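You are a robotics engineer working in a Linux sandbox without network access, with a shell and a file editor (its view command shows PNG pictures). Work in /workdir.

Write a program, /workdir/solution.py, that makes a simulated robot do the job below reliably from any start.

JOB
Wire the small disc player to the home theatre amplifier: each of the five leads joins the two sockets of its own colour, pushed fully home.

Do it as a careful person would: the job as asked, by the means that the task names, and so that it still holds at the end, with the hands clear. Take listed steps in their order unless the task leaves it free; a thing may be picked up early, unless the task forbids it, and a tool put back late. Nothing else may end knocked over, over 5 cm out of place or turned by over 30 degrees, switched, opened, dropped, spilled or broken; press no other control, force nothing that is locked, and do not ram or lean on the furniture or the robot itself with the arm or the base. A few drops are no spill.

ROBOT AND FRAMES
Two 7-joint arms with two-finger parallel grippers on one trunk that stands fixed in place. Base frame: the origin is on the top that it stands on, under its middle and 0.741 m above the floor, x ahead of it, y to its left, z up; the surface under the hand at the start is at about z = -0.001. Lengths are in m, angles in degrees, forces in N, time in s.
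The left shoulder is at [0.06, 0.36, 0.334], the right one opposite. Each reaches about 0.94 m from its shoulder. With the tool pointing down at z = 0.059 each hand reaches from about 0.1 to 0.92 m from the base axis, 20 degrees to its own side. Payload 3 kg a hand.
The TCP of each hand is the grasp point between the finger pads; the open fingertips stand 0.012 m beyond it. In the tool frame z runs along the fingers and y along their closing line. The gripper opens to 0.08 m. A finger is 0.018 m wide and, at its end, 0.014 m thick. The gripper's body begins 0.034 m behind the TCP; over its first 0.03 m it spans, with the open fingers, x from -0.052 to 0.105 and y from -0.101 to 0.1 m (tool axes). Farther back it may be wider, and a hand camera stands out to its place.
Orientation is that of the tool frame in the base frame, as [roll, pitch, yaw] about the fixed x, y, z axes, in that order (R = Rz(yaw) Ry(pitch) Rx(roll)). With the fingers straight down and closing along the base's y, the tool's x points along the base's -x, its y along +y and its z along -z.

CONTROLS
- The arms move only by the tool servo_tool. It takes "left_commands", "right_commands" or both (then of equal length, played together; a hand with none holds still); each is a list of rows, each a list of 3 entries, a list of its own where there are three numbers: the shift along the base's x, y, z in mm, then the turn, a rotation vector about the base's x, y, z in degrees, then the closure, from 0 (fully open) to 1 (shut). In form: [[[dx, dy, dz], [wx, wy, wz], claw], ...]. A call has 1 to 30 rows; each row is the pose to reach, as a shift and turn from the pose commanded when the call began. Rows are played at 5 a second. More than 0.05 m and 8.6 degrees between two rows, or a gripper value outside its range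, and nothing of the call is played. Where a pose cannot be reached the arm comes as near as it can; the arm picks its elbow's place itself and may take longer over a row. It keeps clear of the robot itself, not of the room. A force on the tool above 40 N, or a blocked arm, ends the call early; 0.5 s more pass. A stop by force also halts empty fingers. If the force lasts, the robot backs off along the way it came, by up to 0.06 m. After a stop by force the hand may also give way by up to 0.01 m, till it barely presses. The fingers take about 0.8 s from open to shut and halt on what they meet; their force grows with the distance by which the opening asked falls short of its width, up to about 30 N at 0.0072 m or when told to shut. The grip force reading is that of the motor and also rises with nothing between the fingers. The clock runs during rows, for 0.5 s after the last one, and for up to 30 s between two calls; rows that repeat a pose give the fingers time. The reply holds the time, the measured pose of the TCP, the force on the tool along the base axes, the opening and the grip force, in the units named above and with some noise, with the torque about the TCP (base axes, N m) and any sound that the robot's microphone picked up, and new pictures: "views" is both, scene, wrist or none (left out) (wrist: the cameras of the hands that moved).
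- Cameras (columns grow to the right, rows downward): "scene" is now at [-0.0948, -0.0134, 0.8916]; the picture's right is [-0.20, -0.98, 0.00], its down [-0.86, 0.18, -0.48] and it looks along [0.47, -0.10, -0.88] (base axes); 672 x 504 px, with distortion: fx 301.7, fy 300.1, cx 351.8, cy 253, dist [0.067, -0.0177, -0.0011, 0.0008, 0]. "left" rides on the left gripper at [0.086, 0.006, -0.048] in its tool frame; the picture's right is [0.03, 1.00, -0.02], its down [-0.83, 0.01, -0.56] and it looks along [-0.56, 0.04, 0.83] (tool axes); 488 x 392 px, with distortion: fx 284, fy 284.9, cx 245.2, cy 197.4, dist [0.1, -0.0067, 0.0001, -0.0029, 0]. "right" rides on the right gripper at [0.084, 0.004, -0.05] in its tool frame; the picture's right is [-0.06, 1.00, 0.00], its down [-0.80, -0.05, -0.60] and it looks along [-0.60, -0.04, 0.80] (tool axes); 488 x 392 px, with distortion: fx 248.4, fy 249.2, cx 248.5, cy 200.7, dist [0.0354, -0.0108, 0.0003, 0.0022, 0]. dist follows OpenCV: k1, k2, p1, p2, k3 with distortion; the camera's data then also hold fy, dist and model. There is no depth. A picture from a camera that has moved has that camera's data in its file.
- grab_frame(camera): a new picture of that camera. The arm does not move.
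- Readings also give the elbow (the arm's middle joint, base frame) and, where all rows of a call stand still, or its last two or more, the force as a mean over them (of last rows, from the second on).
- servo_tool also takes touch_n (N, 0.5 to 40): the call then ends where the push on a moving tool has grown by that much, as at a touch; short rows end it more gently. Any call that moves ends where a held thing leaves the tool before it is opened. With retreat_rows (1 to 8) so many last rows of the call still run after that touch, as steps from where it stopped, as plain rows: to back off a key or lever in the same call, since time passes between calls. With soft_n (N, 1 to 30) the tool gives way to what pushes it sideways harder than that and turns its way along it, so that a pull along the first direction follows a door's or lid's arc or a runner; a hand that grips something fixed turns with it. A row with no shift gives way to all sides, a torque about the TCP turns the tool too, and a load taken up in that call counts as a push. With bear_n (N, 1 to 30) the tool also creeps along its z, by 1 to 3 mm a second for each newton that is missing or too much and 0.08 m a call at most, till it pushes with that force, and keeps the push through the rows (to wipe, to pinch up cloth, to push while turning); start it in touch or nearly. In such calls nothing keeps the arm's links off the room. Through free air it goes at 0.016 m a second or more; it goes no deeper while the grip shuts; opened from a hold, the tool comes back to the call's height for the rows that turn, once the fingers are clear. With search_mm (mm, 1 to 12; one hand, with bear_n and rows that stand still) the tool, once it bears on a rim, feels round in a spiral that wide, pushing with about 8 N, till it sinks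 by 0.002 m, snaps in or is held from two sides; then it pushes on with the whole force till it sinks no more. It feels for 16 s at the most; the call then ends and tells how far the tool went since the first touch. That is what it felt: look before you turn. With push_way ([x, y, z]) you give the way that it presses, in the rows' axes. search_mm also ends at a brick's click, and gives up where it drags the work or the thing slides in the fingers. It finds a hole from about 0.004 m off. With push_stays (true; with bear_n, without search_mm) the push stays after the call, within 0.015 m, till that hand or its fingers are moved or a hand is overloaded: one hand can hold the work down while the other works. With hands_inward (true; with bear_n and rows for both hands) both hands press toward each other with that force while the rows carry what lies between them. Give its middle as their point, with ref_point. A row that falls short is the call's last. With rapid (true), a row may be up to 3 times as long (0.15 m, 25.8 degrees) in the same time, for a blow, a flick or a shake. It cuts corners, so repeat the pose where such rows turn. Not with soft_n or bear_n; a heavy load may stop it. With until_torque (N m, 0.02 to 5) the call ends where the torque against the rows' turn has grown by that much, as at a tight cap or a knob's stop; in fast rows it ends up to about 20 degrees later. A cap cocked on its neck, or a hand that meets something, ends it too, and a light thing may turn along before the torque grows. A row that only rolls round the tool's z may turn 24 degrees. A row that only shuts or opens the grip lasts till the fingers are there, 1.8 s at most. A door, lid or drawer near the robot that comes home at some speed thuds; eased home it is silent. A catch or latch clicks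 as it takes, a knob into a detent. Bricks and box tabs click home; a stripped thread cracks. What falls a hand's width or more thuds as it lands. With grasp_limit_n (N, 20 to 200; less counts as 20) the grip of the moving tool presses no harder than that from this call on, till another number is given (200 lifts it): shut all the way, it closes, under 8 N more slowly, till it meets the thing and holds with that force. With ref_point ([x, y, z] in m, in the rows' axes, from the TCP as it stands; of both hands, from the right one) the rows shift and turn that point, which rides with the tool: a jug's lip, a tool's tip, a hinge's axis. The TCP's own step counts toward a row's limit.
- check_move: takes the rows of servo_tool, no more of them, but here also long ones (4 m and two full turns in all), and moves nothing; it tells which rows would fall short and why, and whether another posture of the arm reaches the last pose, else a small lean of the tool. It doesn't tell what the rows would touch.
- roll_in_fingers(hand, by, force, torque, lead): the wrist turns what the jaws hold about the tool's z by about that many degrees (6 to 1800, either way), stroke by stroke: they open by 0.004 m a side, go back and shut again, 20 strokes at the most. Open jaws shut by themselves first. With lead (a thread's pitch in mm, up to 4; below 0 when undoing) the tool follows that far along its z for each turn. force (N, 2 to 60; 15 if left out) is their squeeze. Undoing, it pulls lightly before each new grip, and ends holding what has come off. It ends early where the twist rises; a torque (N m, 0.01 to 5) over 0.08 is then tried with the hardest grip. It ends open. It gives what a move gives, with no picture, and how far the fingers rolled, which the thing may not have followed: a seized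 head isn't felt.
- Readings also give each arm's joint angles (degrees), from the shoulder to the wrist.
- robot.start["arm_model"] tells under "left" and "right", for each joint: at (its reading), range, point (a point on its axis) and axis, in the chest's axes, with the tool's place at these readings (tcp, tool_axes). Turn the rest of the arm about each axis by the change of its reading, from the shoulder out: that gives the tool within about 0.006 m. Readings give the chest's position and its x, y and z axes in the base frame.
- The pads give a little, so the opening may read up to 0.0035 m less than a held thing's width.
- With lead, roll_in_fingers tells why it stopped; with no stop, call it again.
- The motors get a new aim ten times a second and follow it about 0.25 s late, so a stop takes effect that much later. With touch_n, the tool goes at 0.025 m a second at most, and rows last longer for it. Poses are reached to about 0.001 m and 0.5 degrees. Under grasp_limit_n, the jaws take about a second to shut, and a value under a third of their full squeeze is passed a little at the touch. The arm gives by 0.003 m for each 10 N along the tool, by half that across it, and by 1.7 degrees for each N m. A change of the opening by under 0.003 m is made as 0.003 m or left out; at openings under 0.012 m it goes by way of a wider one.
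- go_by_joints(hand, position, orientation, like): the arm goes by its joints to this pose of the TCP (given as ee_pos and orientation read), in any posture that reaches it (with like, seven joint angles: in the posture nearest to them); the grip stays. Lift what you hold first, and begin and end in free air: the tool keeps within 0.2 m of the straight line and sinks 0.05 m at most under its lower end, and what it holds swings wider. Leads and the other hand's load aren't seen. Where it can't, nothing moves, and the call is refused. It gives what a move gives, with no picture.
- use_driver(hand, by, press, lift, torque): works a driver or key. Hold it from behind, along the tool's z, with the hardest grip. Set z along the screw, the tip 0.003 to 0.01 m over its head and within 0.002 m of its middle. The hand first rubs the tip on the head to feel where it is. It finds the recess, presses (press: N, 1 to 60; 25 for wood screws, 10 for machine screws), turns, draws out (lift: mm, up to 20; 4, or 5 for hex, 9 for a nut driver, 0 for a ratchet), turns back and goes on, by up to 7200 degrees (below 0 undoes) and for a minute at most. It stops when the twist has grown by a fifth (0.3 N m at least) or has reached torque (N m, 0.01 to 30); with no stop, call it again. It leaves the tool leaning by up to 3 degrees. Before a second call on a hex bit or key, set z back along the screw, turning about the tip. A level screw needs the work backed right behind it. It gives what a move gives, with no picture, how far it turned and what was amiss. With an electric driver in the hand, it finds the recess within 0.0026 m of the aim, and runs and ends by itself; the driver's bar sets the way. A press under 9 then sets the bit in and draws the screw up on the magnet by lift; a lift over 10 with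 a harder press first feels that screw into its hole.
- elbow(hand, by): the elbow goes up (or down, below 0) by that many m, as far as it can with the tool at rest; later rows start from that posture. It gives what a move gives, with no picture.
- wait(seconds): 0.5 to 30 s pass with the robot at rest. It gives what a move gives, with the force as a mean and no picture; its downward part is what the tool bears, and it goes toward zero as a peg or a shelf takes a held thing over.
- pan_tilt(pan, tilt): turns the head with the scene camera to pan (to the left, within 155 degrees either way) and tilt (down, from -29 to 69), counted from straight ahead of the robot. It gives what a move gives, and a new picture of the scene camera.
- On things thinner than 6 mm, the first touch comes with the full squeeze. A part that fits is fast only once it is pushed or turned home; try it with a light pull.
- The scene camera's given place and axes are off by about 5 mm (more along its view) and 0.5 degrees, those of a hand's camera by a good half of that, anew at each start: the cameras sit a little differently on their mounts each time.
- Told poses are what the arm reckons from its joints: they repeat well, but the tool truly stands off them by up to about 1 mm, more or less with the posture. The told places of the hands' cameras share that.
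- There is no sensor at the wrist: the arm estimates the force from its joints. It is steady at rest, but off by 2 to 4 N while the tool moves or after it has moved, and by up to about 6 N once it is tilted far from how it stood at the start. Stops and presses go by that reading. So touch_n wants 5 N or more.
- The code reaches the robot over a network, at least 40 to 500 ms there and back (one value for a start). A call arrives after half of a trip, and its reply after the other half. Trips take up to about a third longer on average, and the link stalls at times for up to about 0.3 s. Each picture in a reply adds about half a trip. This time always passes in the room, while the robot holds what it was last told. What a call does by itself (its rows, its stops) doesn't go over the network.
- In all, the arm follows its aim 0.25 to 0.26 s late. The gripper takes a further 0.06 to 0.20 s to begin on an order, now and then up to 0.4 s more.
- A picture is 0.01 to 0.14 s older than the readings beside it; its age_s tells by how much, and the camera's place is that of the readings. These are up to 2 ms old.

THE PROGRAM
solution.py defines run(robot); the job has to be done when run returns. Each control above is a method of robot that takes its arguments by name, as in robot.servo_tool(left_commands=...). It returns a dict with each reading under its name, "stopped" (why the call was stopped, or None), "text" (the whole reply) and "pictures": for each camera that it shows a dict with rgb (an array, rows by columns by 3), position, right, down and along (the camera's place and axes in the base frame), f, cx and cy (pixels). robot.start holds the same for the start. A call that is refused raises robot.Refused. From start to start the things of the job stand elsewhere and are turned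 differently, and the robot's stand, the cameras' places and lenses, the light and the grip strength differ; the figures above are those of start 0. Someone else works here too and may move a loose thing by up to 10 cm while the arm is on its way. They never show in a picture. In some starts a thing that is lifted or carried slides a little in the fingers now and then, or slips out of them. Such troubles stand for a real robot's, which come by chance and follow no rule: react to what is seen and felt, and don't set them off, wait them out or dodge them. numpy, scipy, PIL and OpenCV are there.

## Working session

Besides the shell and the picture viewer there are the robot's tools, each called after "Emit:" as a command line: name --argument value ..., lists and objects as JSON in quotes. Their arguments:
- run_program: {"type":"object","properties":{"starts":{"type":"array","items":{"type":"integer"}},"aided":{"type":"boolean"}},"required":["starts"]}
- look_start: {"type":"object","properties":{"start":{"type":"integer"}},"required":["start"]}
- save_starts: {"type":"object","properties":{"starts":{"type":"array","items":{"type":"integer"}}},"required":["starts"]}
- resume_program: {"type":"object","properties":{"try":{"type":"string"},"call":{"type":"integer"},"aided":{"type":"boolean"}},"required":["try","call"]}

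Start 0 reads:
t: 0.0
left_ee_pos: [0.4865, 0.1699, 0.3666]
left_orientation: [180.0, 0.0, -179.9]
left_wrist_force: [0.0, 0.0, 0.0]
left_torque: [0.0, 0.0, 0.0]
left_finger_gap: 0.0799
left_grasp_force: 0.0
left_joint angles: [15.2, -15.5, 8.2, 130.3, 2.4, 65.1, 22.1]
left_elbow: [0.051, 0.35, 0.6599]
right_ee_pos: [0.4935, -0.3544, 0.3066]
right_orientation: [-180.0, 0.0, -179.9]
right_wrist_force: [0.0, 0.0, 0.0]
right_torque: [0.0, 0.0, 0.0]
right_finger_gap: 0.0799
right_grasp_force: 0.1
right_joint angles: [0.1, -18.0, 0.6, 142.0, 0.2, 56.0, 0.5]
right_elbow: [0.0409, -0.359, 0.66]
chest position: [0.0, -0.0, 0.3338]
chest axes: [[1.0, 0.0005, 0.0], [-0.0005, 1.0, 0.0], [0.0, 0.0, 1.0]]
head pan, tilt: [-11.6, 61.6]
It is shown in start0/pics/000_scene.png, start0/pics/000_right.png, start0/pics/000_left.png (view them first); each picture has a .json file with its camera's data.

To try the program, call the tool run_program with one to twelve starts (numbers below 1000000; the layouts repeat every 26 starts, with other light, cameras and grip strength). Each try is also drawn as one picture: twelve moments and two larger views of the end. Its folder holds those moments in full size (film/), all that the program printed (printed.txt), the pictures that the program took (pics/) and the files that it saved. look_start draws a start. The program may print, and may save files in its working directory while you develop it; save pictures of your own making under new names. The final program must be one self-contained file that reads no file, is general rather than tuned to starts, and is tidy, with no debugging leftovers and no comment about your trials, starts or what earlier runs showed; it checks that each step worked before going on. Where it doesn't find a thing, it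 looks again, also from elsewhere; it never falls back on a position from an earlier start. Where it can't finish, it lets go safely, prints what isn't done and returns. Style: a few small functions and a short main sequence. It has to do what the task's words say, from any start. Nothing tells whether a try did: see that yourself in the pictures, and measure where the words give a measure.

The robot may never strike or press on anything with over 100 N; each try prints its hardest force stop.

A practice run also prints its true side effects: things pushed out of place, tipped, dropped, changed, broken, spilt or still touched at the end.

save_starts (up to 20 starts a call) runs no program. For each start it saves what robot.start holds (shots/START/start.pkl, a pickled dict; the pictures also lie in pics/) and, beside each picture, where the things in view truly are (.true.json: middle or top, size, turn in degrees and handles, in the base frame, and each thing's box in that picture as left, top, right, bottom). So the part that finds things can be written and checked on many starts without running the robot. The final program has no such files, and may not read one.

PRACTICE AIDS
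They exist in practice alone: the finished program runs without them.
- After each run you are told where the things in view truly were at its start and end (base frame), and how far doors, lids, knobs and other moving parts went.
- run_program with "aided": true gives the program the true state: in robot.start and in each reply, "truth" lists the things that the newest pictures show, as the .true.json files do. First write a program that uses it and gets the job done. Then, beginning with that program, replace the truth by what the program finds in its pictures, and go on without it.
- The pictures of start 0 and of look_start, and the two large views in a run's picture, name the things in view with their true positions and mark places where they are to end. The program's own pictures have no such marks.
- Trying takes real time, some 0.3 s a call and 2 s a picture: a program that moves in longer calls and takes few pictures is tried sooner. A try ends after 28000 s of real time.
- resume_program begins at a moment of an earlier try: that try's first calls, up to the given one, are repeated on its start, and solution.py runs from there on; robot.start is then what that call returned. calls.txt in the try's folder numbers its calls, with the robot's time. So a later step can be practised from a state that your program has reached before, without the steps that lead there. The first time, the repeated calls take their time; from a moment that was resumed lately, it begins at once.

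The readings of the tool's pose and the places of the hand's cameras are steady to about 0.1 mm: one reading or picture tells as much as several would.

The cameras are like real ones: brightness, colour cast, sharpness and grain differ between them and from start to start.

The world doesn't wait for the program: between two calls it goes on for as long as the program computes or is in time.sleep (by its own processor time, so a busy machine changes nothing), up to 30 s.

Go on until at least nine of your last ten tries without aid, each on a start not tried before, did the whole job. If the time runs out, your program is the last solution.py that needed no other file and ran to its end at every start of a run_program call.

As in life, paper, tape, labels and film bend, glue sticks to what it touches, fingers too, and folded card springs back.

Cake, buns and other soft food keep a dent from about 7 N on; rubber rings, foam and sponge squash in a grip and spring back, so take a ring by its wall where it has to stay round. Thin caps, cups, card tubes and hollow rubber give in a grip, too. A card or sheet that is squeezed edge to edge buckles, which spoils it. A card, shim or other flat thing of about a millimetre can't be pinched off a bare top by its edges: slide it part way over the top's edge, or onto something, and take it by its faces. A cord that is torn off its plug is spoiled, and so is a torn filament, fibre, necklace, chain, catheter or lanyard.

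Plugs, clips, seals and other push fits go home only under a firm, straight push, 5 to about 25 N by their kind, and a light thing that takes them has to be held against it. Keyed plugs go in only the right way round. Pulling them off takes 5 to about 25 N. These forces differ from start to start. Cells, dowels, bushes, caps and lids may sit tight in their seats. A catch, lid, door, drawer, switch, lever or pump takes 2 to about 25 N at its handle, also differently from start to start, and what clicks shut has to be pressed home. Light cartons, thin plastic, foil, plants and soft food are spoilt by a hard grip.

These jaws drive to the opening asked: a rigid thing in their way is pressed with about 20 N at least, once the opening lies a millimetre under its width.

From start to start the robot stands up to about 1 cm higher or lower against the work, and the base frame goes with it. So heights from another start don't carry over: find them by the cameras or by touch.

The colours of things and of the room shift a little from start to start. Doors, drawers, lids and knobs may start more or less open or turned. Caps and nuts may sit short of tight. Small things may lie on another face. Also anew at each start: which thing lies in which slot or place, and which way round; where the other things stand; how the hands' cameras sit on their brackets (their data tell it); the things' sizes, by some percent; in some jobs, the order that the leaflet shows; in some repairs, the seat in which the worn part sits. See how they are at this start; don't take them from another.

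```bash
cd /workdir && ls -laR . | head -50 && cat start0/pics/*.json; nproc; free -g; python3 -V; pip list 2>/dev/null
```

```text
.:
total 16
drwxr-xr-x  4 agent agent 4096 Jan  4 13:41 .
drwxr-xr-x 22 root  root  4096 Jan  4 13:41 ..
drwxr-xr-x  2 agent agent 4096 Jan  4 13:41 pics
drwxr-xr-x  3 agent agent 4096 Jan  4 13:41 start0

./pics:
total 8
drwxr-xr-x 2 agent agent 4096 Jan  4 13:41 .
drwxr-xr-x 4 agent agent 4096 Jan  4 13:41 ..

./start0:
total 12
drwxr-xr-x 3 agent agent 4096 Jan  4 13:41 .
drwxr-xr-x 4 agent agent 4096 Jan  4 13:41 ..
drwxr-xr-x 2 agent agent 4096 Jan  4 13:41 pics

./start0/pics:
total 976
drwxr-xr-x 2 agent agent   4096 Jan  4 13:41 .
drwxr-xr-x 3 agent agent   4096 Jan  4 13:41 ..
-rw-r--r-- 1 agent agent    271 Jan  1  1970 000_left.json
-rw-r--r-- 1 agent agent 268656 Jan  1  1970 000_left.png
-rw-r--r-- 1 agent agent    277 Jan  1  1970 000_right.json
-rw-r--r-- 1 agent agent 272854 Jan  1  1970 000_right.png
-rw-r--r-- 1 agent agent    279 Jan  1  1970 000_scene.json
-rw-r--r-- 1 agent agent 431367 Jan  1  1970 000_scene.png
{"position": [0.3991, 0.1766, 0.4146], "right": [-0.0335, 0.9992, 0.0234], "down": [0.831, 0.0149, 0.556], "along": [0.5552, 0.038, -0.8309], "f": 284.0, "cx": 245.2, "cy": 197.4, "fy": 284.9, "dist": [0.1, -0.0067, 0.0001, -0.0029, 0], "model": "radial", "age_s": 0.103}{"position": [0.4087, -0.352, 0.3566], "right": [0.0585, 0.9983, -0.0053], "down": [0.7996, -0.0437, 0.5989], "along": [0.5976, -0.0392, -0.8008], "f": 248.4, "cx": 248.5, "cy": 200.7, "fy": 249.2, "dist": [0.0354, -0.0108, 0.0003, 0.0022, 0], "model": "radial", "age_s": 0.09}{"position": [-0.0948, -0.0134, 0.8916], "right": [-0.2007, -0.9796, 0.0], "down": [-0.8615, 0.1765, -0.4761], "along": [0.4664, -0.0956, -0.8794], "f": 301.7, "cx": 351.8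, "cy": 253.0, "fy": 300.1, "dist": [0.067, -0.0177, -0.0011, 0.0008, 0], "model": "radial", "age_s": 0.096}2
               total        used        free      shared  buff/cache   available
Mem:               3           0           3           0           0           3
Swap:              0           0           0
Python 3.13.15
```

View /workdir/start0/pics/000_scene.png

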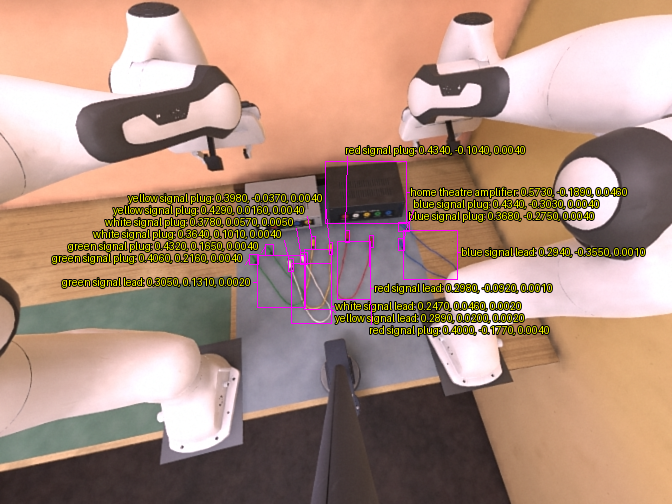

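View /workdir/start0/pics/000_right.png

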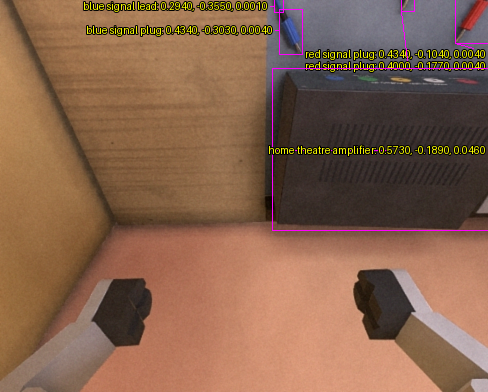

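View /workdir/start0/pics/000_left.png

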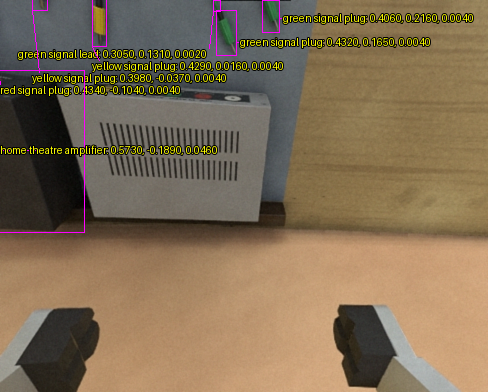

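Emit:
save_starts --starts '[0,1,2,3,4,5,6,7,8,9,10,11,12]'

```text
shots/0: start.pkl, pics/000_scene.true.json, pics/000_right.true.json, pics/000_left.true.json
shots/1: start.pkl, pics/000_scene.true.json, pics/000_right.true.json, pics/000_left.true.json
shots/2: start.pkl, pics/000_scene.true.json, pics/000_right.true.json, pics/000_left.true.json
shots/3: start.pkl, pics/000_scene.true.json, pics/000_right.true.json, pics/000_left.true.json
shots/4: start.pkl, pics/000_scene.true.json, pics/000_right.true.json, pics/000_left.true.json
shots/5: start.pkl, pics/000_scene.true.json, pics/000_right.true.json, pics/000_left.true.json
shots/6: start.pkl, pics/000_scene.true.json, pics/000_right.true.json, pics/000_left.true.json
shots/7: start.pkl, pics/000_scene.true.json, pics/000_right.true.json, pics/000_left.true.json
shots/8: start.pkl, pics/000_scene.true.json, pics/000_right.true.json, pics/000_left.true.json
shots/9: start.pkl, pics/000_scene.true.json, pics/000_right.true.json, pics/000_left.true.json
shots/10: start.pkl, pics/000_scene.true.json, pics/000_right.true.json, pics/000_left.true.json
shots/11: start.pkl, pics/000_scene.true.json, pics/000_right.true.json, pics/000_left.true.json
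shots/12: start.pkl, pics/000_scene.true.json, pics/000_right.true.json, pics/000_left.true.json
```

```bash
cd /workdir && ls -R shots | head -40; cat shots/0/pics/*scene*.true.json; python3 -c "
import cv2, numpy, scipy, PIL; print(cv2.__version__, numpy.__version__, scipy.__version__, PIL.__version__)"; python3 -c "help('modules')" 2>/dev/null | tail -80
```

```text
shots:
0
1
10
11
12
2
3
4
5
6
7
8
9

shots/0:
pics
start.pkl

shots/0/pics:
000_left.json
000_left.png
000_left.true.json
000_right.json
000_right.png
000_right.true.json
000_scene.json
000_scene.png
000_scene.true.json

shots/1:
pics
start.pkl

shots/1/pics:
000_left.json
000_left.png
000_left.true.json
000_right.json
000_right.png
{"time_s": 0.0, "things": [{"name": "green signal lead", "centre": [0.305, 0.131, 0.002], "corners": [[0.221, 0.105, 0.004], [0.243, 0.068, 0.004], [0.412, 0.155, 0.004], [0.387, 0.206, 0.004]], "top_z": 0.005, "box": [257, 255, 305, 307]}, {"name": "green signal plug", "centre": [0.406, 0.216, 0.004], "size": [0.011, 0.011, 0.048], "yaw": 117.0, "tilt": 90, "foot_top_z": [-0.001, 0.009], "box": [249, 254, 258, 264]}, {"name": "green signal plug", "centre": [0.432, 0.165, 0.004], "size": [0.011, 0.011, 0.048], "yaw": 115.0, "tilt": 90, "foot_top_z": [-0.001, 0.009], "box": [265, 244, 273, 255]}, {"name": "white signal lead", "centre": [0.247, 0.046, 0.002], "corners": [[0.158, 0.039, 0.001], [0.171, 0.001, 0.001], [0.357, 0.051, 0.005], [0.342, 0.097, 0.005]], "top_z": 0.005, "box": [291, 263, 331, 323]}, {"name": "white signal plug", "centre": [0.364, 0.101, 0.004], "size": [0.011, 0.011, 0.048], "yaw": 101.0, "tilt": 88, "foot_top_z": [-0.002, 0.011], "box": [288, 258, 293, 271]}, {"name": "white signal plug", "centre": [0.378, 0.057, 0.005], "size": [0.011, 0.011, 0.048],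 "yaw": 107.0, "tilt": 88, "foot_top_z": [-0.002, 0.011], "box": [300, 252, 307, 264]}, {"name": "yellow signal lead", "centre": [0.289, 0.02, 0.002], "corners": [[0.203, 0.022, 0.004], [0.377, -0.034, 0.004], [0.408, 0.022, 0.004], [0.215, 0.067, 0.001]], "top_z": 0.004, "box": [304, 249, 331, 309]}, {"name": "yellow signal plug", "centre": [0.429, 0.016, 0.004], "size": [0.011, 0.011, 0.048], "yaw": 76.0, "tilt": 90, "foot_top_z": [-0.001, 0.009], "box": [311, 236, 315, 249]}, {"name": "yellow signal plug", "centre": [0.398, -0.037, 0.004], "size": [0.011, 0.011, 0.048], "yaw": 81.0, "tilt": 90, "foot_top_z": [-0.001, 0.009], "box": [329, 242, 332, 254]}, {"name": "red signal lead", "centre": [0.298, -0.092, 0.001], "corners": [[0.213, -0.076, 0.001], [0.378, -0.17, 0.004], [0.413, -0.097, 0.004], [0.23, -0.034, 0.001]], "top_z": 0.004, "box": [337, 241, 370, 299]}, {"name": "red signal plug", "centre": [0.434, -0.104, 0.004], "size": [0.011, 0.011, 0.048], "yaw": 72.0, "tilt": 90, "foot_top_z": [-0.001, 0.009], "box": [345, 230, 349, 242]}, {"name": "red signal plug", "centre": [0.4, -0.177, 0.004], "size": [0.011, 0.011, 0.048], "yaw": 74.0, "tilt": 90, "foot_top_z": [-0.001, 0.009], "box": [369, 235, 373, 247]}, {"name": "blue signal lead", "centre": [0.294, -0.355, 0.001], "corners": [[0.213, -0.391, 0.001], [0.234, -0.423, 0.001], [0.415, -0.314, 0.004], [0.346, -0.277, 0.004]], "top_z": 0.004, "box": [403, 230, 457, 279]}, {"name": "blue signal plug", "centre": [0.368, -0.275, 0.004], "size": [0.011, 0.011, 0.048], "yaw": 95.0, "tilt": 90, "foot_top_z": [-0.001, 0.01], "box": [398, 238, 404, 250]}, {"name": "blue signal plug", "centre": [0.434, -0.303, 0.004], "size": [0.011, 0.011, 0.048], "yaw": 120.0, "tilt": 90, "foot_top_z": [-0.001, 0.009], "box": [398, 222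, 409, 231]}, {"name": "home theatre amplifier", "centre": [0.573, -0.189, 0.046], "size": [0.254, 0.179, 0.094], "yaw": -95.0, "tilt": 0, "foot_top_z": [-0.001, 0.093], "box": [325, 161, 406, 223]}]}4.12.0 2.3.5 1.16.1 12.3.0
__future__          _string             fileinput           resource
__hello__           _strptime           fnmatch             rlcompleter
__phello__          _struct             fractions           robot_link
_abc                _suggestions        fsspec              runpy
_aix_support        _symtable           ftplib              sched
_android_support    _sysconfig          functools           scipy
_apple_support      _sysconfigdata__linux_x86_64-linux-gnu gc                  secrets
_ast                _testbuffer         genericpath         select
_asyncio            _testcapi           getopt              selectors
_bisect             _testclinic         getpass             shelve
_blake2             _testclinic_limited gettext             shlex
_bz2                _testexternalinspection glfw                shutil
_codecs             _testimportmultiple glob                signal
_codecs_cn          _testinternalcapi   graphlib            site
_codecs_hk          _testlimitedcapi    grp                 smtplib
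_codecs_iso2022     _testmultiphase     gzip                socket
_codecs_jp          _testsinglephase    hashlib             socketserver
_codecs_kr          _thread             heapq               sqlite3
_codecs_tw          _threading_local    hmac                sre_compile
_collections        _tokenize           html                sre_constants
_collections_abc    _tracemalloc        http                sre_parse
_colorize           _typing             idlelib             ssl
_compat_pickle      _uuid               imaplib             stat
_compression        _warnings           importlib           statistics
_contextvars        _weakref            importlib_resources string
_csv                _weakrefset         inspect             stringprep
_ctypes             _xxtestfuzz         io                  struct
_ctypes_test        _zoneinfo           ipaddress           subprocess
_curses             abc                 itertools           symtable
_curses_panel       absl                json                sys
_datetime           antigravity         keyword             sysconfig
_dbm                argparse            linecache           syslog
_decimal            array               locale              tabnanny
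_elementtree        ast                 logging             tarfile
_functools          asyncio             lzma                tempfile
_gdbm               atexit              mailbox             termios
_hashlib            base64              marshal             test
_heapq              bdb                 math                textwrap
_imp                binascii            mimetypes           this
_interpchannels     bisect              mmap                threading
_interpqueues       builtins            modulefinder        time
_interpreters       bz2                 mujoco              timeit
_io                 cProfile            multiprocessing     tkinter
_ios_support        calendar            netrc               token
_json               cmath               ntpath              tokenize
_locale             cmd                 nturl2path          tomllib
_lsprof             code                numbers             trace
_lzma               codecs              numpy               traceback
_markupbase         codeop              opcode              tracemalloc
_md5                collections         operator            tty
_multibytecodec     colorsys            optparse            turtle
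_multiprocessing    compileall          os                  turtledemo
_opcode             concurrent          pathlib             types
_opcode_metadata    configparser        pdb                 typing
_operator           contextlib          pickle              typing_extensions
_osx_support        contextvars         pickletools         unicodedata
_pickle             copy                pkgutil             unittest
_posixshmem         copyreg             platform            urllib
_posixsubprocess    csv                 plistlib            uuid
_py_abc             ctypes              poplib              venv
_pydatetime         curses              posix               warnings
_pydecimal          cv2                 posixpath           wave
_pyio               dataclasses         pprint              weakref
_pylong             datetime            profile             webbrowser
_pyrepl             dbm                 pstats              wsgiref
_queue              decimal             pty                 xml
_random             difflib             pwd                 xmlrpc
_sha1               dis                 py_compile          xxlimited
_sha2               doctest             pyclbr              xxlimited_35
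_sha3               email               pydoc               xxsubtype
_signal             encodings           pydoc_data          zipapp
_sitebuiltins       ensurepip           pyexpat             zipfile
_socket             enum                queue               zipimport
_sqlite3            errno               quopri              zipp
_sre                etils               random              zlib
_ssl                faulthandler        re                  zoneinfo

Enter any module name to get more help.  Or, type "modules spam" to search
for modules whose name or summary contain the string "spam".
```

Emit:
save_starts --starts '[13,14,15,16,17,18,19,20,21,22,23,24,25]'

```text
shots/13: start.pkl, pics/000_scene.true.json, pics/000_right.true.json, pics/000_left.true.json
shots/14: start.pkl, pics/000_scene.true.json, pics/000_right.true.json, pics/000_left.true.json
shots/15: start.pkl, pics/000_scene.true.json, pics/000_right.true.json, pics/000_left.true.json
shots/16: start.pkl, pics/000_scene.true.json, pics/000_right.true.json, pics/000_left.true.json
shots/17: start.pkl, pics/000_scene.true.json, pics/000_right.true.json, pics/000_left.true.json
shots/18: start.pkl, pics/000_scene.true.json, pics/000_right.true.json, pics/000_left.true.json
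shots/19: start.pkl, pics/000_scene.true.json, pics/000_right.true.json, pics/000_left.true.json
shots/20: start.pkl, pics/000_scene.true.json, pics/000_right.true.json, pics/000_left.true.json
shots/21: start.pkl, pics/000_scene.true.json, pics/000_right.true.json, pics/000_left.true.json
shots/22: start.pkl, pics/000_scene.true.json, pics/000_right.true.json, pics/000_left.true.json
shots/23: start.pkl, pics/000_scene.true.json, pics/000_right.true.json, pics/000_left.true.json
shots/24: start.pkl, pics/000_scene.true.json, pics/000_right.true.json, pics/000_left.true.json
shots/25: start.pkl, pics/000_scene.true.json, pics/000_right.true.json, pics/000_left.true.json
```

```bash
cd /workdir && python3 -c "
import pickle
d=pickle.load(open('shots/0/start.pkl','rb'))
for k,v in d.items():
    if k=='pictures':
        for c,p in v.items(): print(c,{a:(b if a!='rgb' else b.shape) for a,b in p.items()})
    else: print(k,repr(v))
"
mkdir -p dev; python3 -c "
import cv2, numpy as np
ims=[cv2.imread(f'shots/{i}/pics/000_scene.png') for i in range(6)]
print([i.shape for i in ims])
ims=[cv2.resize(i,(672,504)) for i in ims]
cv2.imwrite('dev/m.png',np.vstack([np.hstack(ims[:3]),np.hstack(ims[3:])]))
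"
```

```text
stopped None
text 't: 0.0\nleft_ee_pos: [0.4865, 0.1699, 0.3666]\nleft_orientation: [180.0, 0.0, -179.9]\nleft_wrist_force: [0.0, 0.0, 0.0]\nleft_torque: [0.0, 0.0, 0.0]\nleft_finger_gap: 0.0799\nleft_grasp_force: 0.0\nleft_joint angles: [15.2, -15.5, 8.2, 130.3, 2.4, 65.1, 22.1]\nleft_elbow: [0.051, 0.35, 0.6599]\nright_ee_pos: [0.4935, -0.3544, 0.3066]\nright_orientation: [-180.0, 0.0, -179.9]\nright_wrist_force: [0.0, 0.0, 0.0]\nright_torque: [0.0, 0.0, 0.0]\nright_finger_gap: 0.0799\nright_grasp_force: 0.1\nright_joint angles: [0.1, -18.0, 0.6, 142.0, 0.2, 56.0, 0.5]\nright_elbow: [0.0409, -0.359, 0.66]\nchest position: [0.0, -0.0, 0.3338]\nchest axes: [[1.0, 0.0005, 0.0], [-0.0005, 1.0, 0.0], [0.0, 0.0, 1.0]]\nhead pan, tilt: [-11.6, 61.6]'
t 0.0
left_ee_pos [0.4865, 0.1699, 0.3666]
left_orientation [180.0, 0.0, -179.9]
left_wrist_force [0.0, 0.0, 0.0]
left_torque [0.0, 0.0, 0.0]
left_finger_gap 0.0799
left_grasp_force 0.0
left_joint angles [15.2, -15.5, 8.2, 130.3, 2.4, 65.1, 22.1]
left_elbow [0.051, 0.35, 0.6599]
right_ee_pos [0.4935, -0.3544, 0.3066]
right_orientation [-180.0, 0.0, -179.9]
right_wrist_force [0.0, 0.0, 0.0]
right_torque [0.0, 0.0, 0.0]
right_finger_gap 0.0799
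right_grasp_force 0.1
right_joint angles [0.1, -18.0, 0.6, 142.0, 0.2, 56.0, 0.5]
right_elbow [0.0409, -0.359, 0.66]
chest position [0.0, -0.0, 0.3338]
chest axes [[1.0, 0.0005, 0.0], [-0.0005, 1.0, 0.0], [0.0, 0.0, 1.0]]
head pan, tilt [-11.6, 61.6]
scene {'position': array([-0.0948, -0.0134,  0.8916]), 'right': array([-0.2007, -0.9796,  0.    ]), 'down': array([-0.8615,  0.1765, -0.4761]), 'along': array([ 0.4664, -0.0956, -0.8794]), 'f': 301.7, 'cx': 351.8, 'cy': 253.0, 'fy': 300.1, 'dist': array([ 0.067 , -0.0177, -0.0011,  0.0008,  0.    ]), 'model': 'radial', 'age_s': 0.096, 'rgb': (504, 672, 3)}
right {'position': array([ 0.4087, -0.352 ,  0.3566]), 'right': array([ 0.0585,  0.9983, -0.0053]), 'down': array([ 0.7996, -0.0437,  0.5989]), 'along': array([ 0.5976, -0.0392, -0.8008]), 'f': 248.4, 'cx': 248.5, 'cy': 200.7, 'fy': 249.2, 'dist': array([ 0.0354, -0.0108,  0.0003,  0.0022,  0.    ]), 'model': 'radial', 'age_s': 0.09, 'rgb': (392, 488, 3)}
left {'position': array([0.3991, 0.1766, 0.4146]), 'right': array([-0.0335,  0.9992,  0.0234]), 'down': array([0.831 , 0.0149, 0.556 ]), 'along': array([ 0.5552,  0.038 , -0.8309]), 'f': 284.0, 'cx': 245.2, 'cy': 197.4, 'fy': 284.9, 'dist': array([ 0.1   , -0.0067,  0.0001, -0.0029,  0.    ]), 'model': 'radial', 'age_s': 0.103, 'rgb': (392, 488, 3)}
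arm_model {'left': {'at': [15.16, -15.51, 8.25, 130.26, 2.43, 65.09, 22.11], 'range': [[-164.0, 164.0], [-99.0, 99.0], [-164.0, 164.0], [6.0, 174.0], [-164.0, 164.0], [-33.0, 179.0], [-209.0, 119.0]], 'point': [[0.06, 0.36, 0.0], [0.06, 0.36, 0.0], [-0.0215, 0.3821, 0.3045], [0.0513, 0.3501, 0.3264], [0.4049, 0.2029, 0.2395], [0.4049, 0.2029, 0.2395], [0.4865, 0.1697, 0.1325]], 'axis': [[0.0, 0.0, -1.0], [0.2615, 0.9652, 0.0], [0.2581, -0.0699, -0.9636], [0.3921, 0.9191, 0.0383], [-0.8406, 0.3411, 0.4209], [0.3759, 0.9267, -0.0002], [-0.0002, 0.0003, 1.0]], 'slides': [False, False, False, False, False, False, False], 'tcp': [0.4865, 0.1697, 0.0325], 'tool_axes': [[-1.0, -0.0006, -0.0002], [-0.0006, 1.0, -0.0003], [0.0002, -0.0003, -1.0]]}, 'right': {'at': [0.07, -18.0, 0.61, 142.02, 0.21, 55.99, 0.48], 'range': [[-164.0, 164.0], [-99.0, 99.0], [-164.0, 164.0], [6.0, 174.0], [-164.0, 164.0], [-33.0, 179.0], [-209.0, 119.0]], 'point': [[0.06, -0.36, 0.0], [0.06, -0.36, 0.0], [-0.0377, -0.3601, 0.3006], [0.0408, -0.3591, 0.3261], [0.4052, -0.3555, 0.1796], [0.4052, -0.3555, 0.1796], [0.4932, -0.3547, 0.0726]], 'axis': [[0.0, 0.0, 1.0], [-0.0012, 1.0, 0.0], [-0.3091, -0.0004, 0.951], [-0.0113, 0.9999, -0.0033], [0.8288, 0.0075, -0.5595], [-0.0092, 1.0, -0.0002], [-0.0002, -0.0003, -1.0]], 'slides': [False, False, False, False, False, False, False], 'tcp': [0.4932, -0.3548, -0.0274], 'tool_axes': [[-1.0, -0.0009, 0.0002], [-0.0009, 1.0, -0.0003], [-0.0002, -0.0003, -1.0]]}}
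[(504, 672, 3), (504, 672, 3), (504, 672, 3), (504, 672, 3), (504, 672, 3), (504, 672, 3)]
```

View /workdir/dev/m.png

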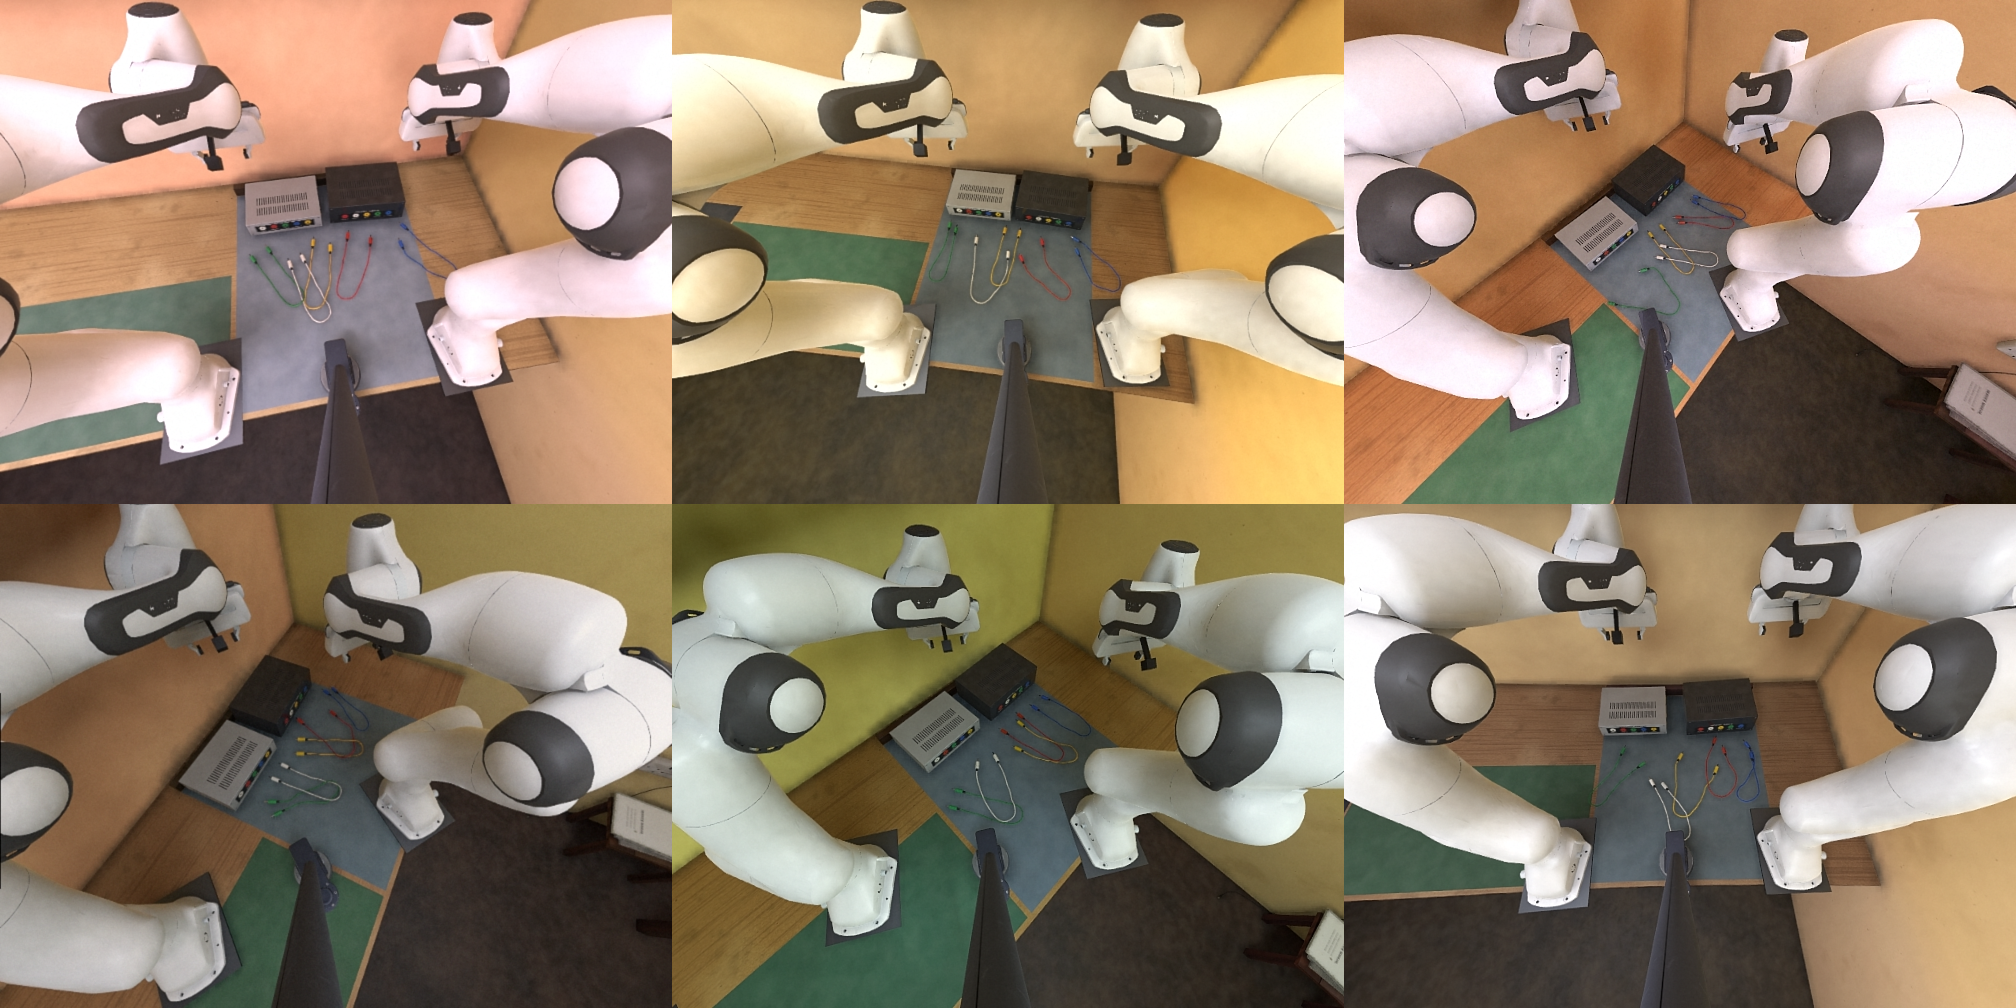

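```bash
cd /workdir && python3 -c "
import cv2, numpy as np, json, pickle
for n,r in enumerate([range(6,12),range(12,18),range(18,26)]):
    ims=[cv2.imread(f'shots/{i}/pics/000_scene.png') for i in r]
    for i,im in zip(r,ims): cv2.putText(im,str(i),(10,30),0,1,(0,0,255),2)
    while len(ims)%3: ims.append(ims[0]*0)
    cv2.imwrite(f'dev/m{n}.png',np.vstack([np.hstack(ims[k:k+3]) for k in range(0,len(ims),3)]))
for i in range(26):
    d=pickle.load(open(f'shots/{i}/start.pkl','rb'))
    t=json.load(open(f'shots/{i}/pics/000_scene.true.json'))['things']
    print(i,d['left_ee_pos'],d['left_orientation'],d['right_ee_pos'],d['right_orientation'],d['head pan, tilt'], d['chest position'], d['arm_model']['left']['point'][0], [ (p['rgb'].shape[:2],p['f']) for p in d['pictures'].values()])
    for x in t:
        if 'signal' not in x['name']: print('    ',x)
"
```

```text
0 [0.4865, 0.1699, 0.3666] [180.0, 0.0, -179.9] [0.4935, -0.3544, 0.3066] [-180.0, 0.0, -179.9] [-11.6, 61.6] [0.0, -0.0, 0.3338] [0.06, 0.36, 0.0] [((504, 672), 301.7), ((392, 488), 248.4), ((392, 488), 284.0)]
     {'name': 'home theatre amplifier', 'centre': [0.573, -0.189, 0.046], 'size': [0.254, 0.179, 0.094], 'yaw': -95.0, 'tilt': 0, 'foot_top_z': [-0.001, 0.093], 'box': [325, 161, 406, 223]}
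1 [0.4801, 0.2019, 0.3781] [-180.0, 0.0, 180.0] [0.4526, -0.2637, 0.3681] [180.0, 0.0, 180.0] [-1.9, 62.2] [-0.0002, -0.0, 0.334] [0.06, 0.36, 0.0] [((504, 672), 264.0), ((392, 488), 283.8), ((392, 488), 296.8)]
     {'name': 'home theatre amplifier', 'centre': [0.549, -0.162, 0.04], 'size': [0.259, 0.182, 0.096], 'yaw': -102.0, 'tilt': 0, 'foot_top_z': [-0.008, 0.088], 'box': [343, 169, 417, 230]}
2 [0.5976, -0.0069, 0.3615] [180.0, 0.1, 179.8] [0.4437, -0.4799, 0.2833] [180.0, 0.0, -180.0] [-19.1, 65.0] [0.0002, -0.0001, 0.3339] [0.06, 0.36, 0.0] [((504, 672), 246.4), ((392, 488), 258.2), ((392, 488), 243.4)]
     {'name': 'home theatre amplifier', 'centre': [0.611, -0.167, 0.044], 'size': [0.256, 0.18, 0.095], 'yaw': -59.0, 'tilt': 0, 'foot_top_z': [-0.004, 0.091], 'box': [266, 143, 341, 217]}
3 [0.5488, -0.0664, 0.3762] [-180.0, 0.0, 179.9] [0.3687, -0.3844, 0.343] [180.0, 0.0, 180.0] [-31.1, 63.8] [0.0001, 0.0002, 0.3341] [0.06, 0.36, 0.0] [((504, 672), 282.4), ((392, 488), 259.3), ((392, 488), 264.1)]
     {'name': 'home theatre amplifier', 'centre': [0.612, -0.167, 0.041], 'size': [0.265, 0.187, 0.098], 'yaw': -54.0, 'tilt': 0, 'foot_top_z': [-0.008, 0.091], 'box': [228, 150, 312, 233]}
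4 [0.5968, 0.0038, 0.2873] [-180.0, 0.0, 180.0] [0.416, -0.4717, 0.3021] [180.0, 0.1, 179.9] [-12.2, 63.4] [-0.0001, 0.0001, 0.3339] [0.06, 0.36, 0.0] [((504, 672), 281.0), ((392, 488), 273.1), ((392, 488), 288.4)]
     {'name': 'home theatre amplifier', 'centre': [0.627, -0.149, 0.045], 'size': [0.256, 0.18, 0.095], 'yaw': -55.0, 'tilt': 0, 'foot_top_z': [-0.002, 0.093], 'box': [282, 139, 365, 217]}
5 [0.5963, 0.1173, 0.3417] [-180.0, 0.0, 180.0] [0.5809, -0.3274, 0.3504] [180.0, 0.0, 180.0] [-3.6, 64.3] [0.0001, -0.0002, 0.3339] [0.06, 0.36, 0.0] [((504, 672), 266.2), ((392, 488), 244.7), ((392, 488), 283.4)]
     {'name': 'small disc player', 'centre': [0.572, 0.135, 0.026], 'size': [0.249, 0.182, 0.067], 'yaw': -91.0, 'tilt': 0, 'foot_top_z': [-0.007, 0.06], 'box': [254, 181, 323, 232]}
6 [0.4972, 0.2177, 0.3174] [-180.0, 0.0, 179.9] [0.5442, -0.2617, 0.297] [179.9, 0.1, -179.8] [-3.0, 63.1] [0.0, -0.0001, 0.3338] [0.06, 0.36, 0.0] [((504, 672), 306.8), ((392, 488), 295.4), ((392, 488), 279.4)]
     {'name': 'home theatre amplifier', 'centre': [0.562, -0.123, 0.05], 'size': [0.268, 0.189, 0.099], 'yaw': -88.0, 'tilt': 0, 'foot_top_z': [0.0, 0.099], 'box': [332, 142, 422, 210]}
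7 [0.6541, 0.1851, 0.2849] [180.0, 0.0, 180.0] [0.4766, -0.2849, 0.338] [-180.0, 0.0, -180.0] [2.4, 62.4] [-0.0, -0.0001, 0.3339] [0.06, 0.36, 0.0] [((504, 672), 337.9), ((392, 488), 250.9), ((392, 488), 277.7)]
     {'name': 'small disc player', 'centre': [0.582, 0.091, 0.026], 'size': [0.254, 0.186, 0.069], 'yaw': -90.0, 'tilt': 0, 'foot_top_z': [-0.008, 0.06], 'box': [271, 147, 358, 210]}
8 [0.475, 0.2268, 0.3266] [-180.0, 0.0, -180.0] [0.5735, -0.3287, 0.3723] [-180.0, 0.0, -180.0] [6.5, 63.1] [-0.0, -0.0002, 0.334] [0.06, 0.36, 0.0] [((504, 672), 301.8), ((392, 488), 257.6), ((392, 488), 265.4)]
     {'name': 'small disc player', 'centre': [0.524, 0.194, 0.032], 'size': [0.259, 0.189, 0.07], 'yaw': -89.0, 'tilt': 0, 'foot_top_z': [-0.003, 0.067], 'box': [252, 172, 338, 235]}
9 [0.6182, 0.2236, 0.3385] [-180.0, 0.0, -179.9] [0.5755, -0.3006, 0.3485] [180.0, 0.0, -180.0] [-3.1, 61.7] [-0.0, -0.0002, 0.3339] [0.06, 0.36, 0.0] [((504, 672), 294.8), ((392, 488), 279.5), ((392, 488), 273.1)]
     {'name': 'home theatre amplifier', 'centre': [0.521, -0.208, 0.046], 'size': [0.253, 0.178, 0.094], 'yaw': -102.0, 'tilt': 0, 'foot_top_z': [-0.001, 0.092], 'box': [348, 178, 427, 244]}
10 [0.5347, 0.1841, 0.3424] [-179.9, 0.0, 179.9] [0.6124, -0.2711, 0.2722] [-180.0, 0.0, -180.0] [8.4, 63.5] [0.0, 0.0002, 0.334] [0.06, 0.36, 0.0] [((504, 672), 281.3), ((392, 488), 281.5), ((392, 488), 259.1)]
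     {'name': 'home theatre amplifier', 'centre': [0.581, -0.13, 0.038], 'size': [0.257, 0.181, 0.095], 'yaw': -89.0, 'tilt': 0, 'foot_top_z': [-0.01, 0.085], 'box': [370, 162, 449, 223]}
11 [0.5189, 0.2432, 0.2855] [180.0, 0.0, 180.0] [0.6002, -0.2805, 0.3257] [-180.0, 0.1, -179.9] [-5.1, 61.9] [0.0001, -0.0001, 0.334] [0.06, 0.36, 0.0] [((504, 672), 280.7), ((392, 488), 239.9), ((392, 488), 232.5)]
     {'name': 'small disc player', 'centre': [0.552, 0.186, 0.026], 'size': [0.244, 0.178, 0.066], 'yaw': -108.0, 'tilt': 0, 'foot_top_z': [-0.007, 0.058], 'box': [245, 196, 325, 255]}
12 [0.5556, 0.1088, 0.3201] [179.9, 0.2, 179.9] [0.4251, -0.3015, 0.292] [-180.0, 0.0, 179.9] [6.2, 63.7] [0.0001, 0.0001, 0.334] [0.06, 0.36, 0.0] [((504, 672), 275.4), ((392, 488), 268.4), ((392, 488), 263.8)]
     {'name': 'small disc player', 'centre': [0.559, 0.096, 0.033], 'size': [0.245, 0.179, 0.066], 'yaw': -89.0, 'tilt': 0, 'foot_top_z': [0.0, 0.066], 'box': [287, 166, 357, 219]}
13 [0.5409, 0.138, 0.3566] [179.9, 0.0, 179.9] [0.5928, -0.3059, 0.326] [180.0, 0.0, -180.0] [-8.8, 63.4] [-0.0002, 0.0, 0.334] [0.06, 0.36, 0.0] [((504, 672), 283.0), ((392, 488), 271.9), ((392, 488), 236.6)]
     {'name': 'small disc player', 'centre': [0.535, 0.174, 0.028], 'size': [0.251, 0.184, 0.068], 'yaw': -78.0, 'tilt': 0, 'foot_top_z': [-0.006, 0.061], 'box': [223, 177, 310, 247]}
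14 [0.6686, 0.1524, 0.3166] [180.0, 0.1, -180.0] [0.5811, -0.3718, 0.3126] [180.0, 0.0, -180.0] [3.9, 63.0] [-0.0002, -0.0, 0.3339] [0.06, 0.36, 0.0] [((504, 672), 286.4), ((392, 488), 259.2), ((392, 488), 295.9)]
     {'name': 'small disc player', 'centre': [0.583, 0.123, 0.031], 'size': [0.242, 0.177, 0.065], 'yaw': -90.0, 'tilt': 0, 'foot_top_z': [-0.001, 0.064], 'box': [280, 172, 351, 225]}
15 [0.588, -0.0386, 0.3008] [-180.0, 0.0, -179.9] [0.4032, -0.5481, 0.3854] [-180.0, 0.1, -180.0] [-24.1, 59.7] [0.0, 0.0, 0.334] [0.06, 0.36, 0.0] [((504, 672), 264.4), ((392, 488), 271.4), ((392, 488), 240.2)]
     {'name': 'small disc player', 'centre': [0.57, -0.007, 0.028], 'size': [0.26, 0.19, 0.07], 'yaw': -77.0, 'tilt': 0, 'foot_top_z': [-0.007, 0.063], 'box': [201, 199, 287, 273]}
16 [0.5579, 0.0444, 0.3244] [180.0, 0.0, 179.9] [0.4771, -0.4736, 0.2936] [-179.9, 0.1, -180.0] [-2.6, 61.3] [0.0, 0.0, 0.3341] [0.06, 0.36, 0.0] [((504, 672), 294.6), ((392, 488), 266.2), ((392, 488), 279.3)]
     {'name': 'small disc player', 'centre': [0.529, 0.112, 0.026], 'size': [0.246, 0.18, 0.066], 'yaw': -95.0, 'tilt': 0, 'foot_top_z': [-0.007, 0.059], 'box': [262, 187, 338, 241]}
17 [0.554, 0.1845, 0.3521] [180.0, 0.0, 180.0] [0.4821, -0.2242, 0.3472] [-180.0, 0.0, -180.0] [1.9, 61.2] [0.0, -0.0, 0.3341] [0.06, 0.36, 0.0] [((504, 672), 294.8), ((392, 488), 255.6), ((392, 488), 296.2)]
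     {'name': 'small disc player', 'centre': [0.551, 0.191, 0.028], 'size': [0.255, 0.187, 0.069], 'yaw': -86.0, 'tilt': 0, 'foot_top_z': [-0.006, 0.062], 'box': [272, 175, 349, 231]}
18 [0.641, 0.1453, 0.3286] [179.9, 0.1, 180.0] [0.5063, -0.313, 0.2937] [-180.0, -0.1, -179.9] [-0.8, 62.0] [0.0, 0.0001, 0.3339] [0.06, 0.36, 0.0] [((504, 672), 251.7), ((392, 488), 253.8), ((392, 488), 266.0)]
     {'name': 'small disc player', 'centre': [0.567, 0.104, 0.03], 'size': [0.249, 0.182, 0.067], 'yaw': -77.0, 'tilt': 0, 'foot_top_z': [-0.004, 0.063], 'box': [287, 177, 356, 232]}
19 [0.5288, 0.116, 0.3041] [180.0, -0.1, -180.0] [0.5943, -0.2635, 0.3742] [180.0, 0.0, 180.0] [5.6, 65.2] [0.0, 0.0, 0.3341] [0.06, 0.36, 0.0] [((504, 672), 305.0), ((392, 488), 277.3), ((392, 488), 273.8)]
     {'name': 'small disc player', 'centre': [0.528, 0.159, 0.029], 'size': [0.241, 0.176, 0.065], 'yaw': -90.0, 'tilt': 0, 'foot_top_z': [-0.003, 0.062], 'box': [271, 162, 350, 221]}
20 [0.6204, 0.1478, 0.371] [-180.0, 0.1, 180.0] [0.5439, -0.2897, 0.3638] [-180.0, -0.1, 180.0] [-12.0, 63.5] [0.0, 0.0001, 0.3338] [0.06, 0.36, 0.0] [((504, 672), 283.7), ((392, 488), 298.1), ((392, 488), 250.7)]
     {'name': 'small disc player', 'centre': [0.53, 0.172, 0.025], 'size': [0.242, 0.177, 0.065], 'yaw': -81.0, 'tilt': 0, 'foot_top_z': [-0.007, 0.058], 'box': [211, 172, 295, 240]}
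21 [0.6108, 0.1068, 0.2874] [-180.0, 0.0, -180.0] [0.4837, -0.47, 0.3676] [-180.0, 0.0, 179.9] [-7.4, 63.3] [-0.0002, -0.0002, 0.3341] [0.06, 0.36, 0.0] [((504, 672), 295.2), ((392, 488), 286.1), ((392, 488), 294.3)]
     {'name': 'small disc player', 'centre': [0.555, 0.089, 0.024], 'size': [0.25, 0.183, 0.067], 'yaw': -79.0, 'tilt': 0, 'foot_top_z': [-0.01, 0.058], 'box': [241, 160, 325, 230]}
22 [0.5532, 0.0486, 0.3171] [179.9, 0.0, 179.9] [0.4941, -0.336, 0.3837] [-180.0, 0.0, 179.9] [-9.9, 62.6] [0.0, 0.0001, 0.334] [0.06, 0.36, 0.0] [((504, 672), 288.5), ((392, 488), 256.4), ((392, 488), 287.6)]
     {'name': 'small disc player', 'centre': [0.556, 0.112, 0.031], 'size': [0.245, 0.179, 0.066], 'yaw': -85.0, 'tilt': 0, 'foot_top_z': [-0.002, 0.064], 'box': [217, 179, 298, 244]}
23 [0.6311, 0.2605, 0.2877] [-180.0, 0.0, -180.0] [0.477, -0.2376, 0.3436] [180.0, 0.0, 179.9] [-3.6, 61.1] [0.0001, 0.0, 0.3341] [0.06, 0.36, 0.0] [((504, 672), 349.3), ((392, 488), 260.5), ((392, 488), 263.1)]
     {'name': 'small disc player', 'centre': [0.579, 0.114, 0.03], 'size': [0.241, 0.176, 0.065], 'yaw': -94.0, 'tilt': 0, 'foot_top_z': [-0.002, 0.063], 'box': [254, 161, 341, 220]}
24 [0.6008, 0.072, 0.307] [180.0, 0.0, -180.0] [0.5612, -0.3553, 0.305] [180.0, 0.0, -180.0] [-11.3, 63.1] [-0.0, -0.0, 0.3339] [0.06, 0.36, 0.0] [((504, 672), 311.9), ((392, 488), 233.4), ((392, 488), 251.4)]
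     {'name': 'small disc player', 'centre': [0.533, 0.132, 0.026], 'size': [0.258, 0.188, 0.069], 'yaw': -82.0, 'tilt': 0, 'foot_top_z': [-0.009, 0.06], 'box': [187, 169, 283, 248]}
25 [0.6194, 0.2873, 0.3763] [-180.0, -0.1, 180.0] [0.5745, -0.351, 0.3821] [-180.0, 0.0, -180.0] [-8.2, 63.7] [-0.0, 0.0002, 0.334] [0.06, 0.36, 0.0] [((504, 672), 274.3), ((392, 488), 272.4), ((392, 488), 251.8)]
     {'name': 'home theatre amplifier', 'centre': [0.545, -0.179, 0.04], 'size': [0.264, 0.186, 0.098], 'yaw': -100.0, 'tilt': 0, 'foot_top_z': [-0.008, 0.089], 'box': [301, 163, 377, 221]}
```

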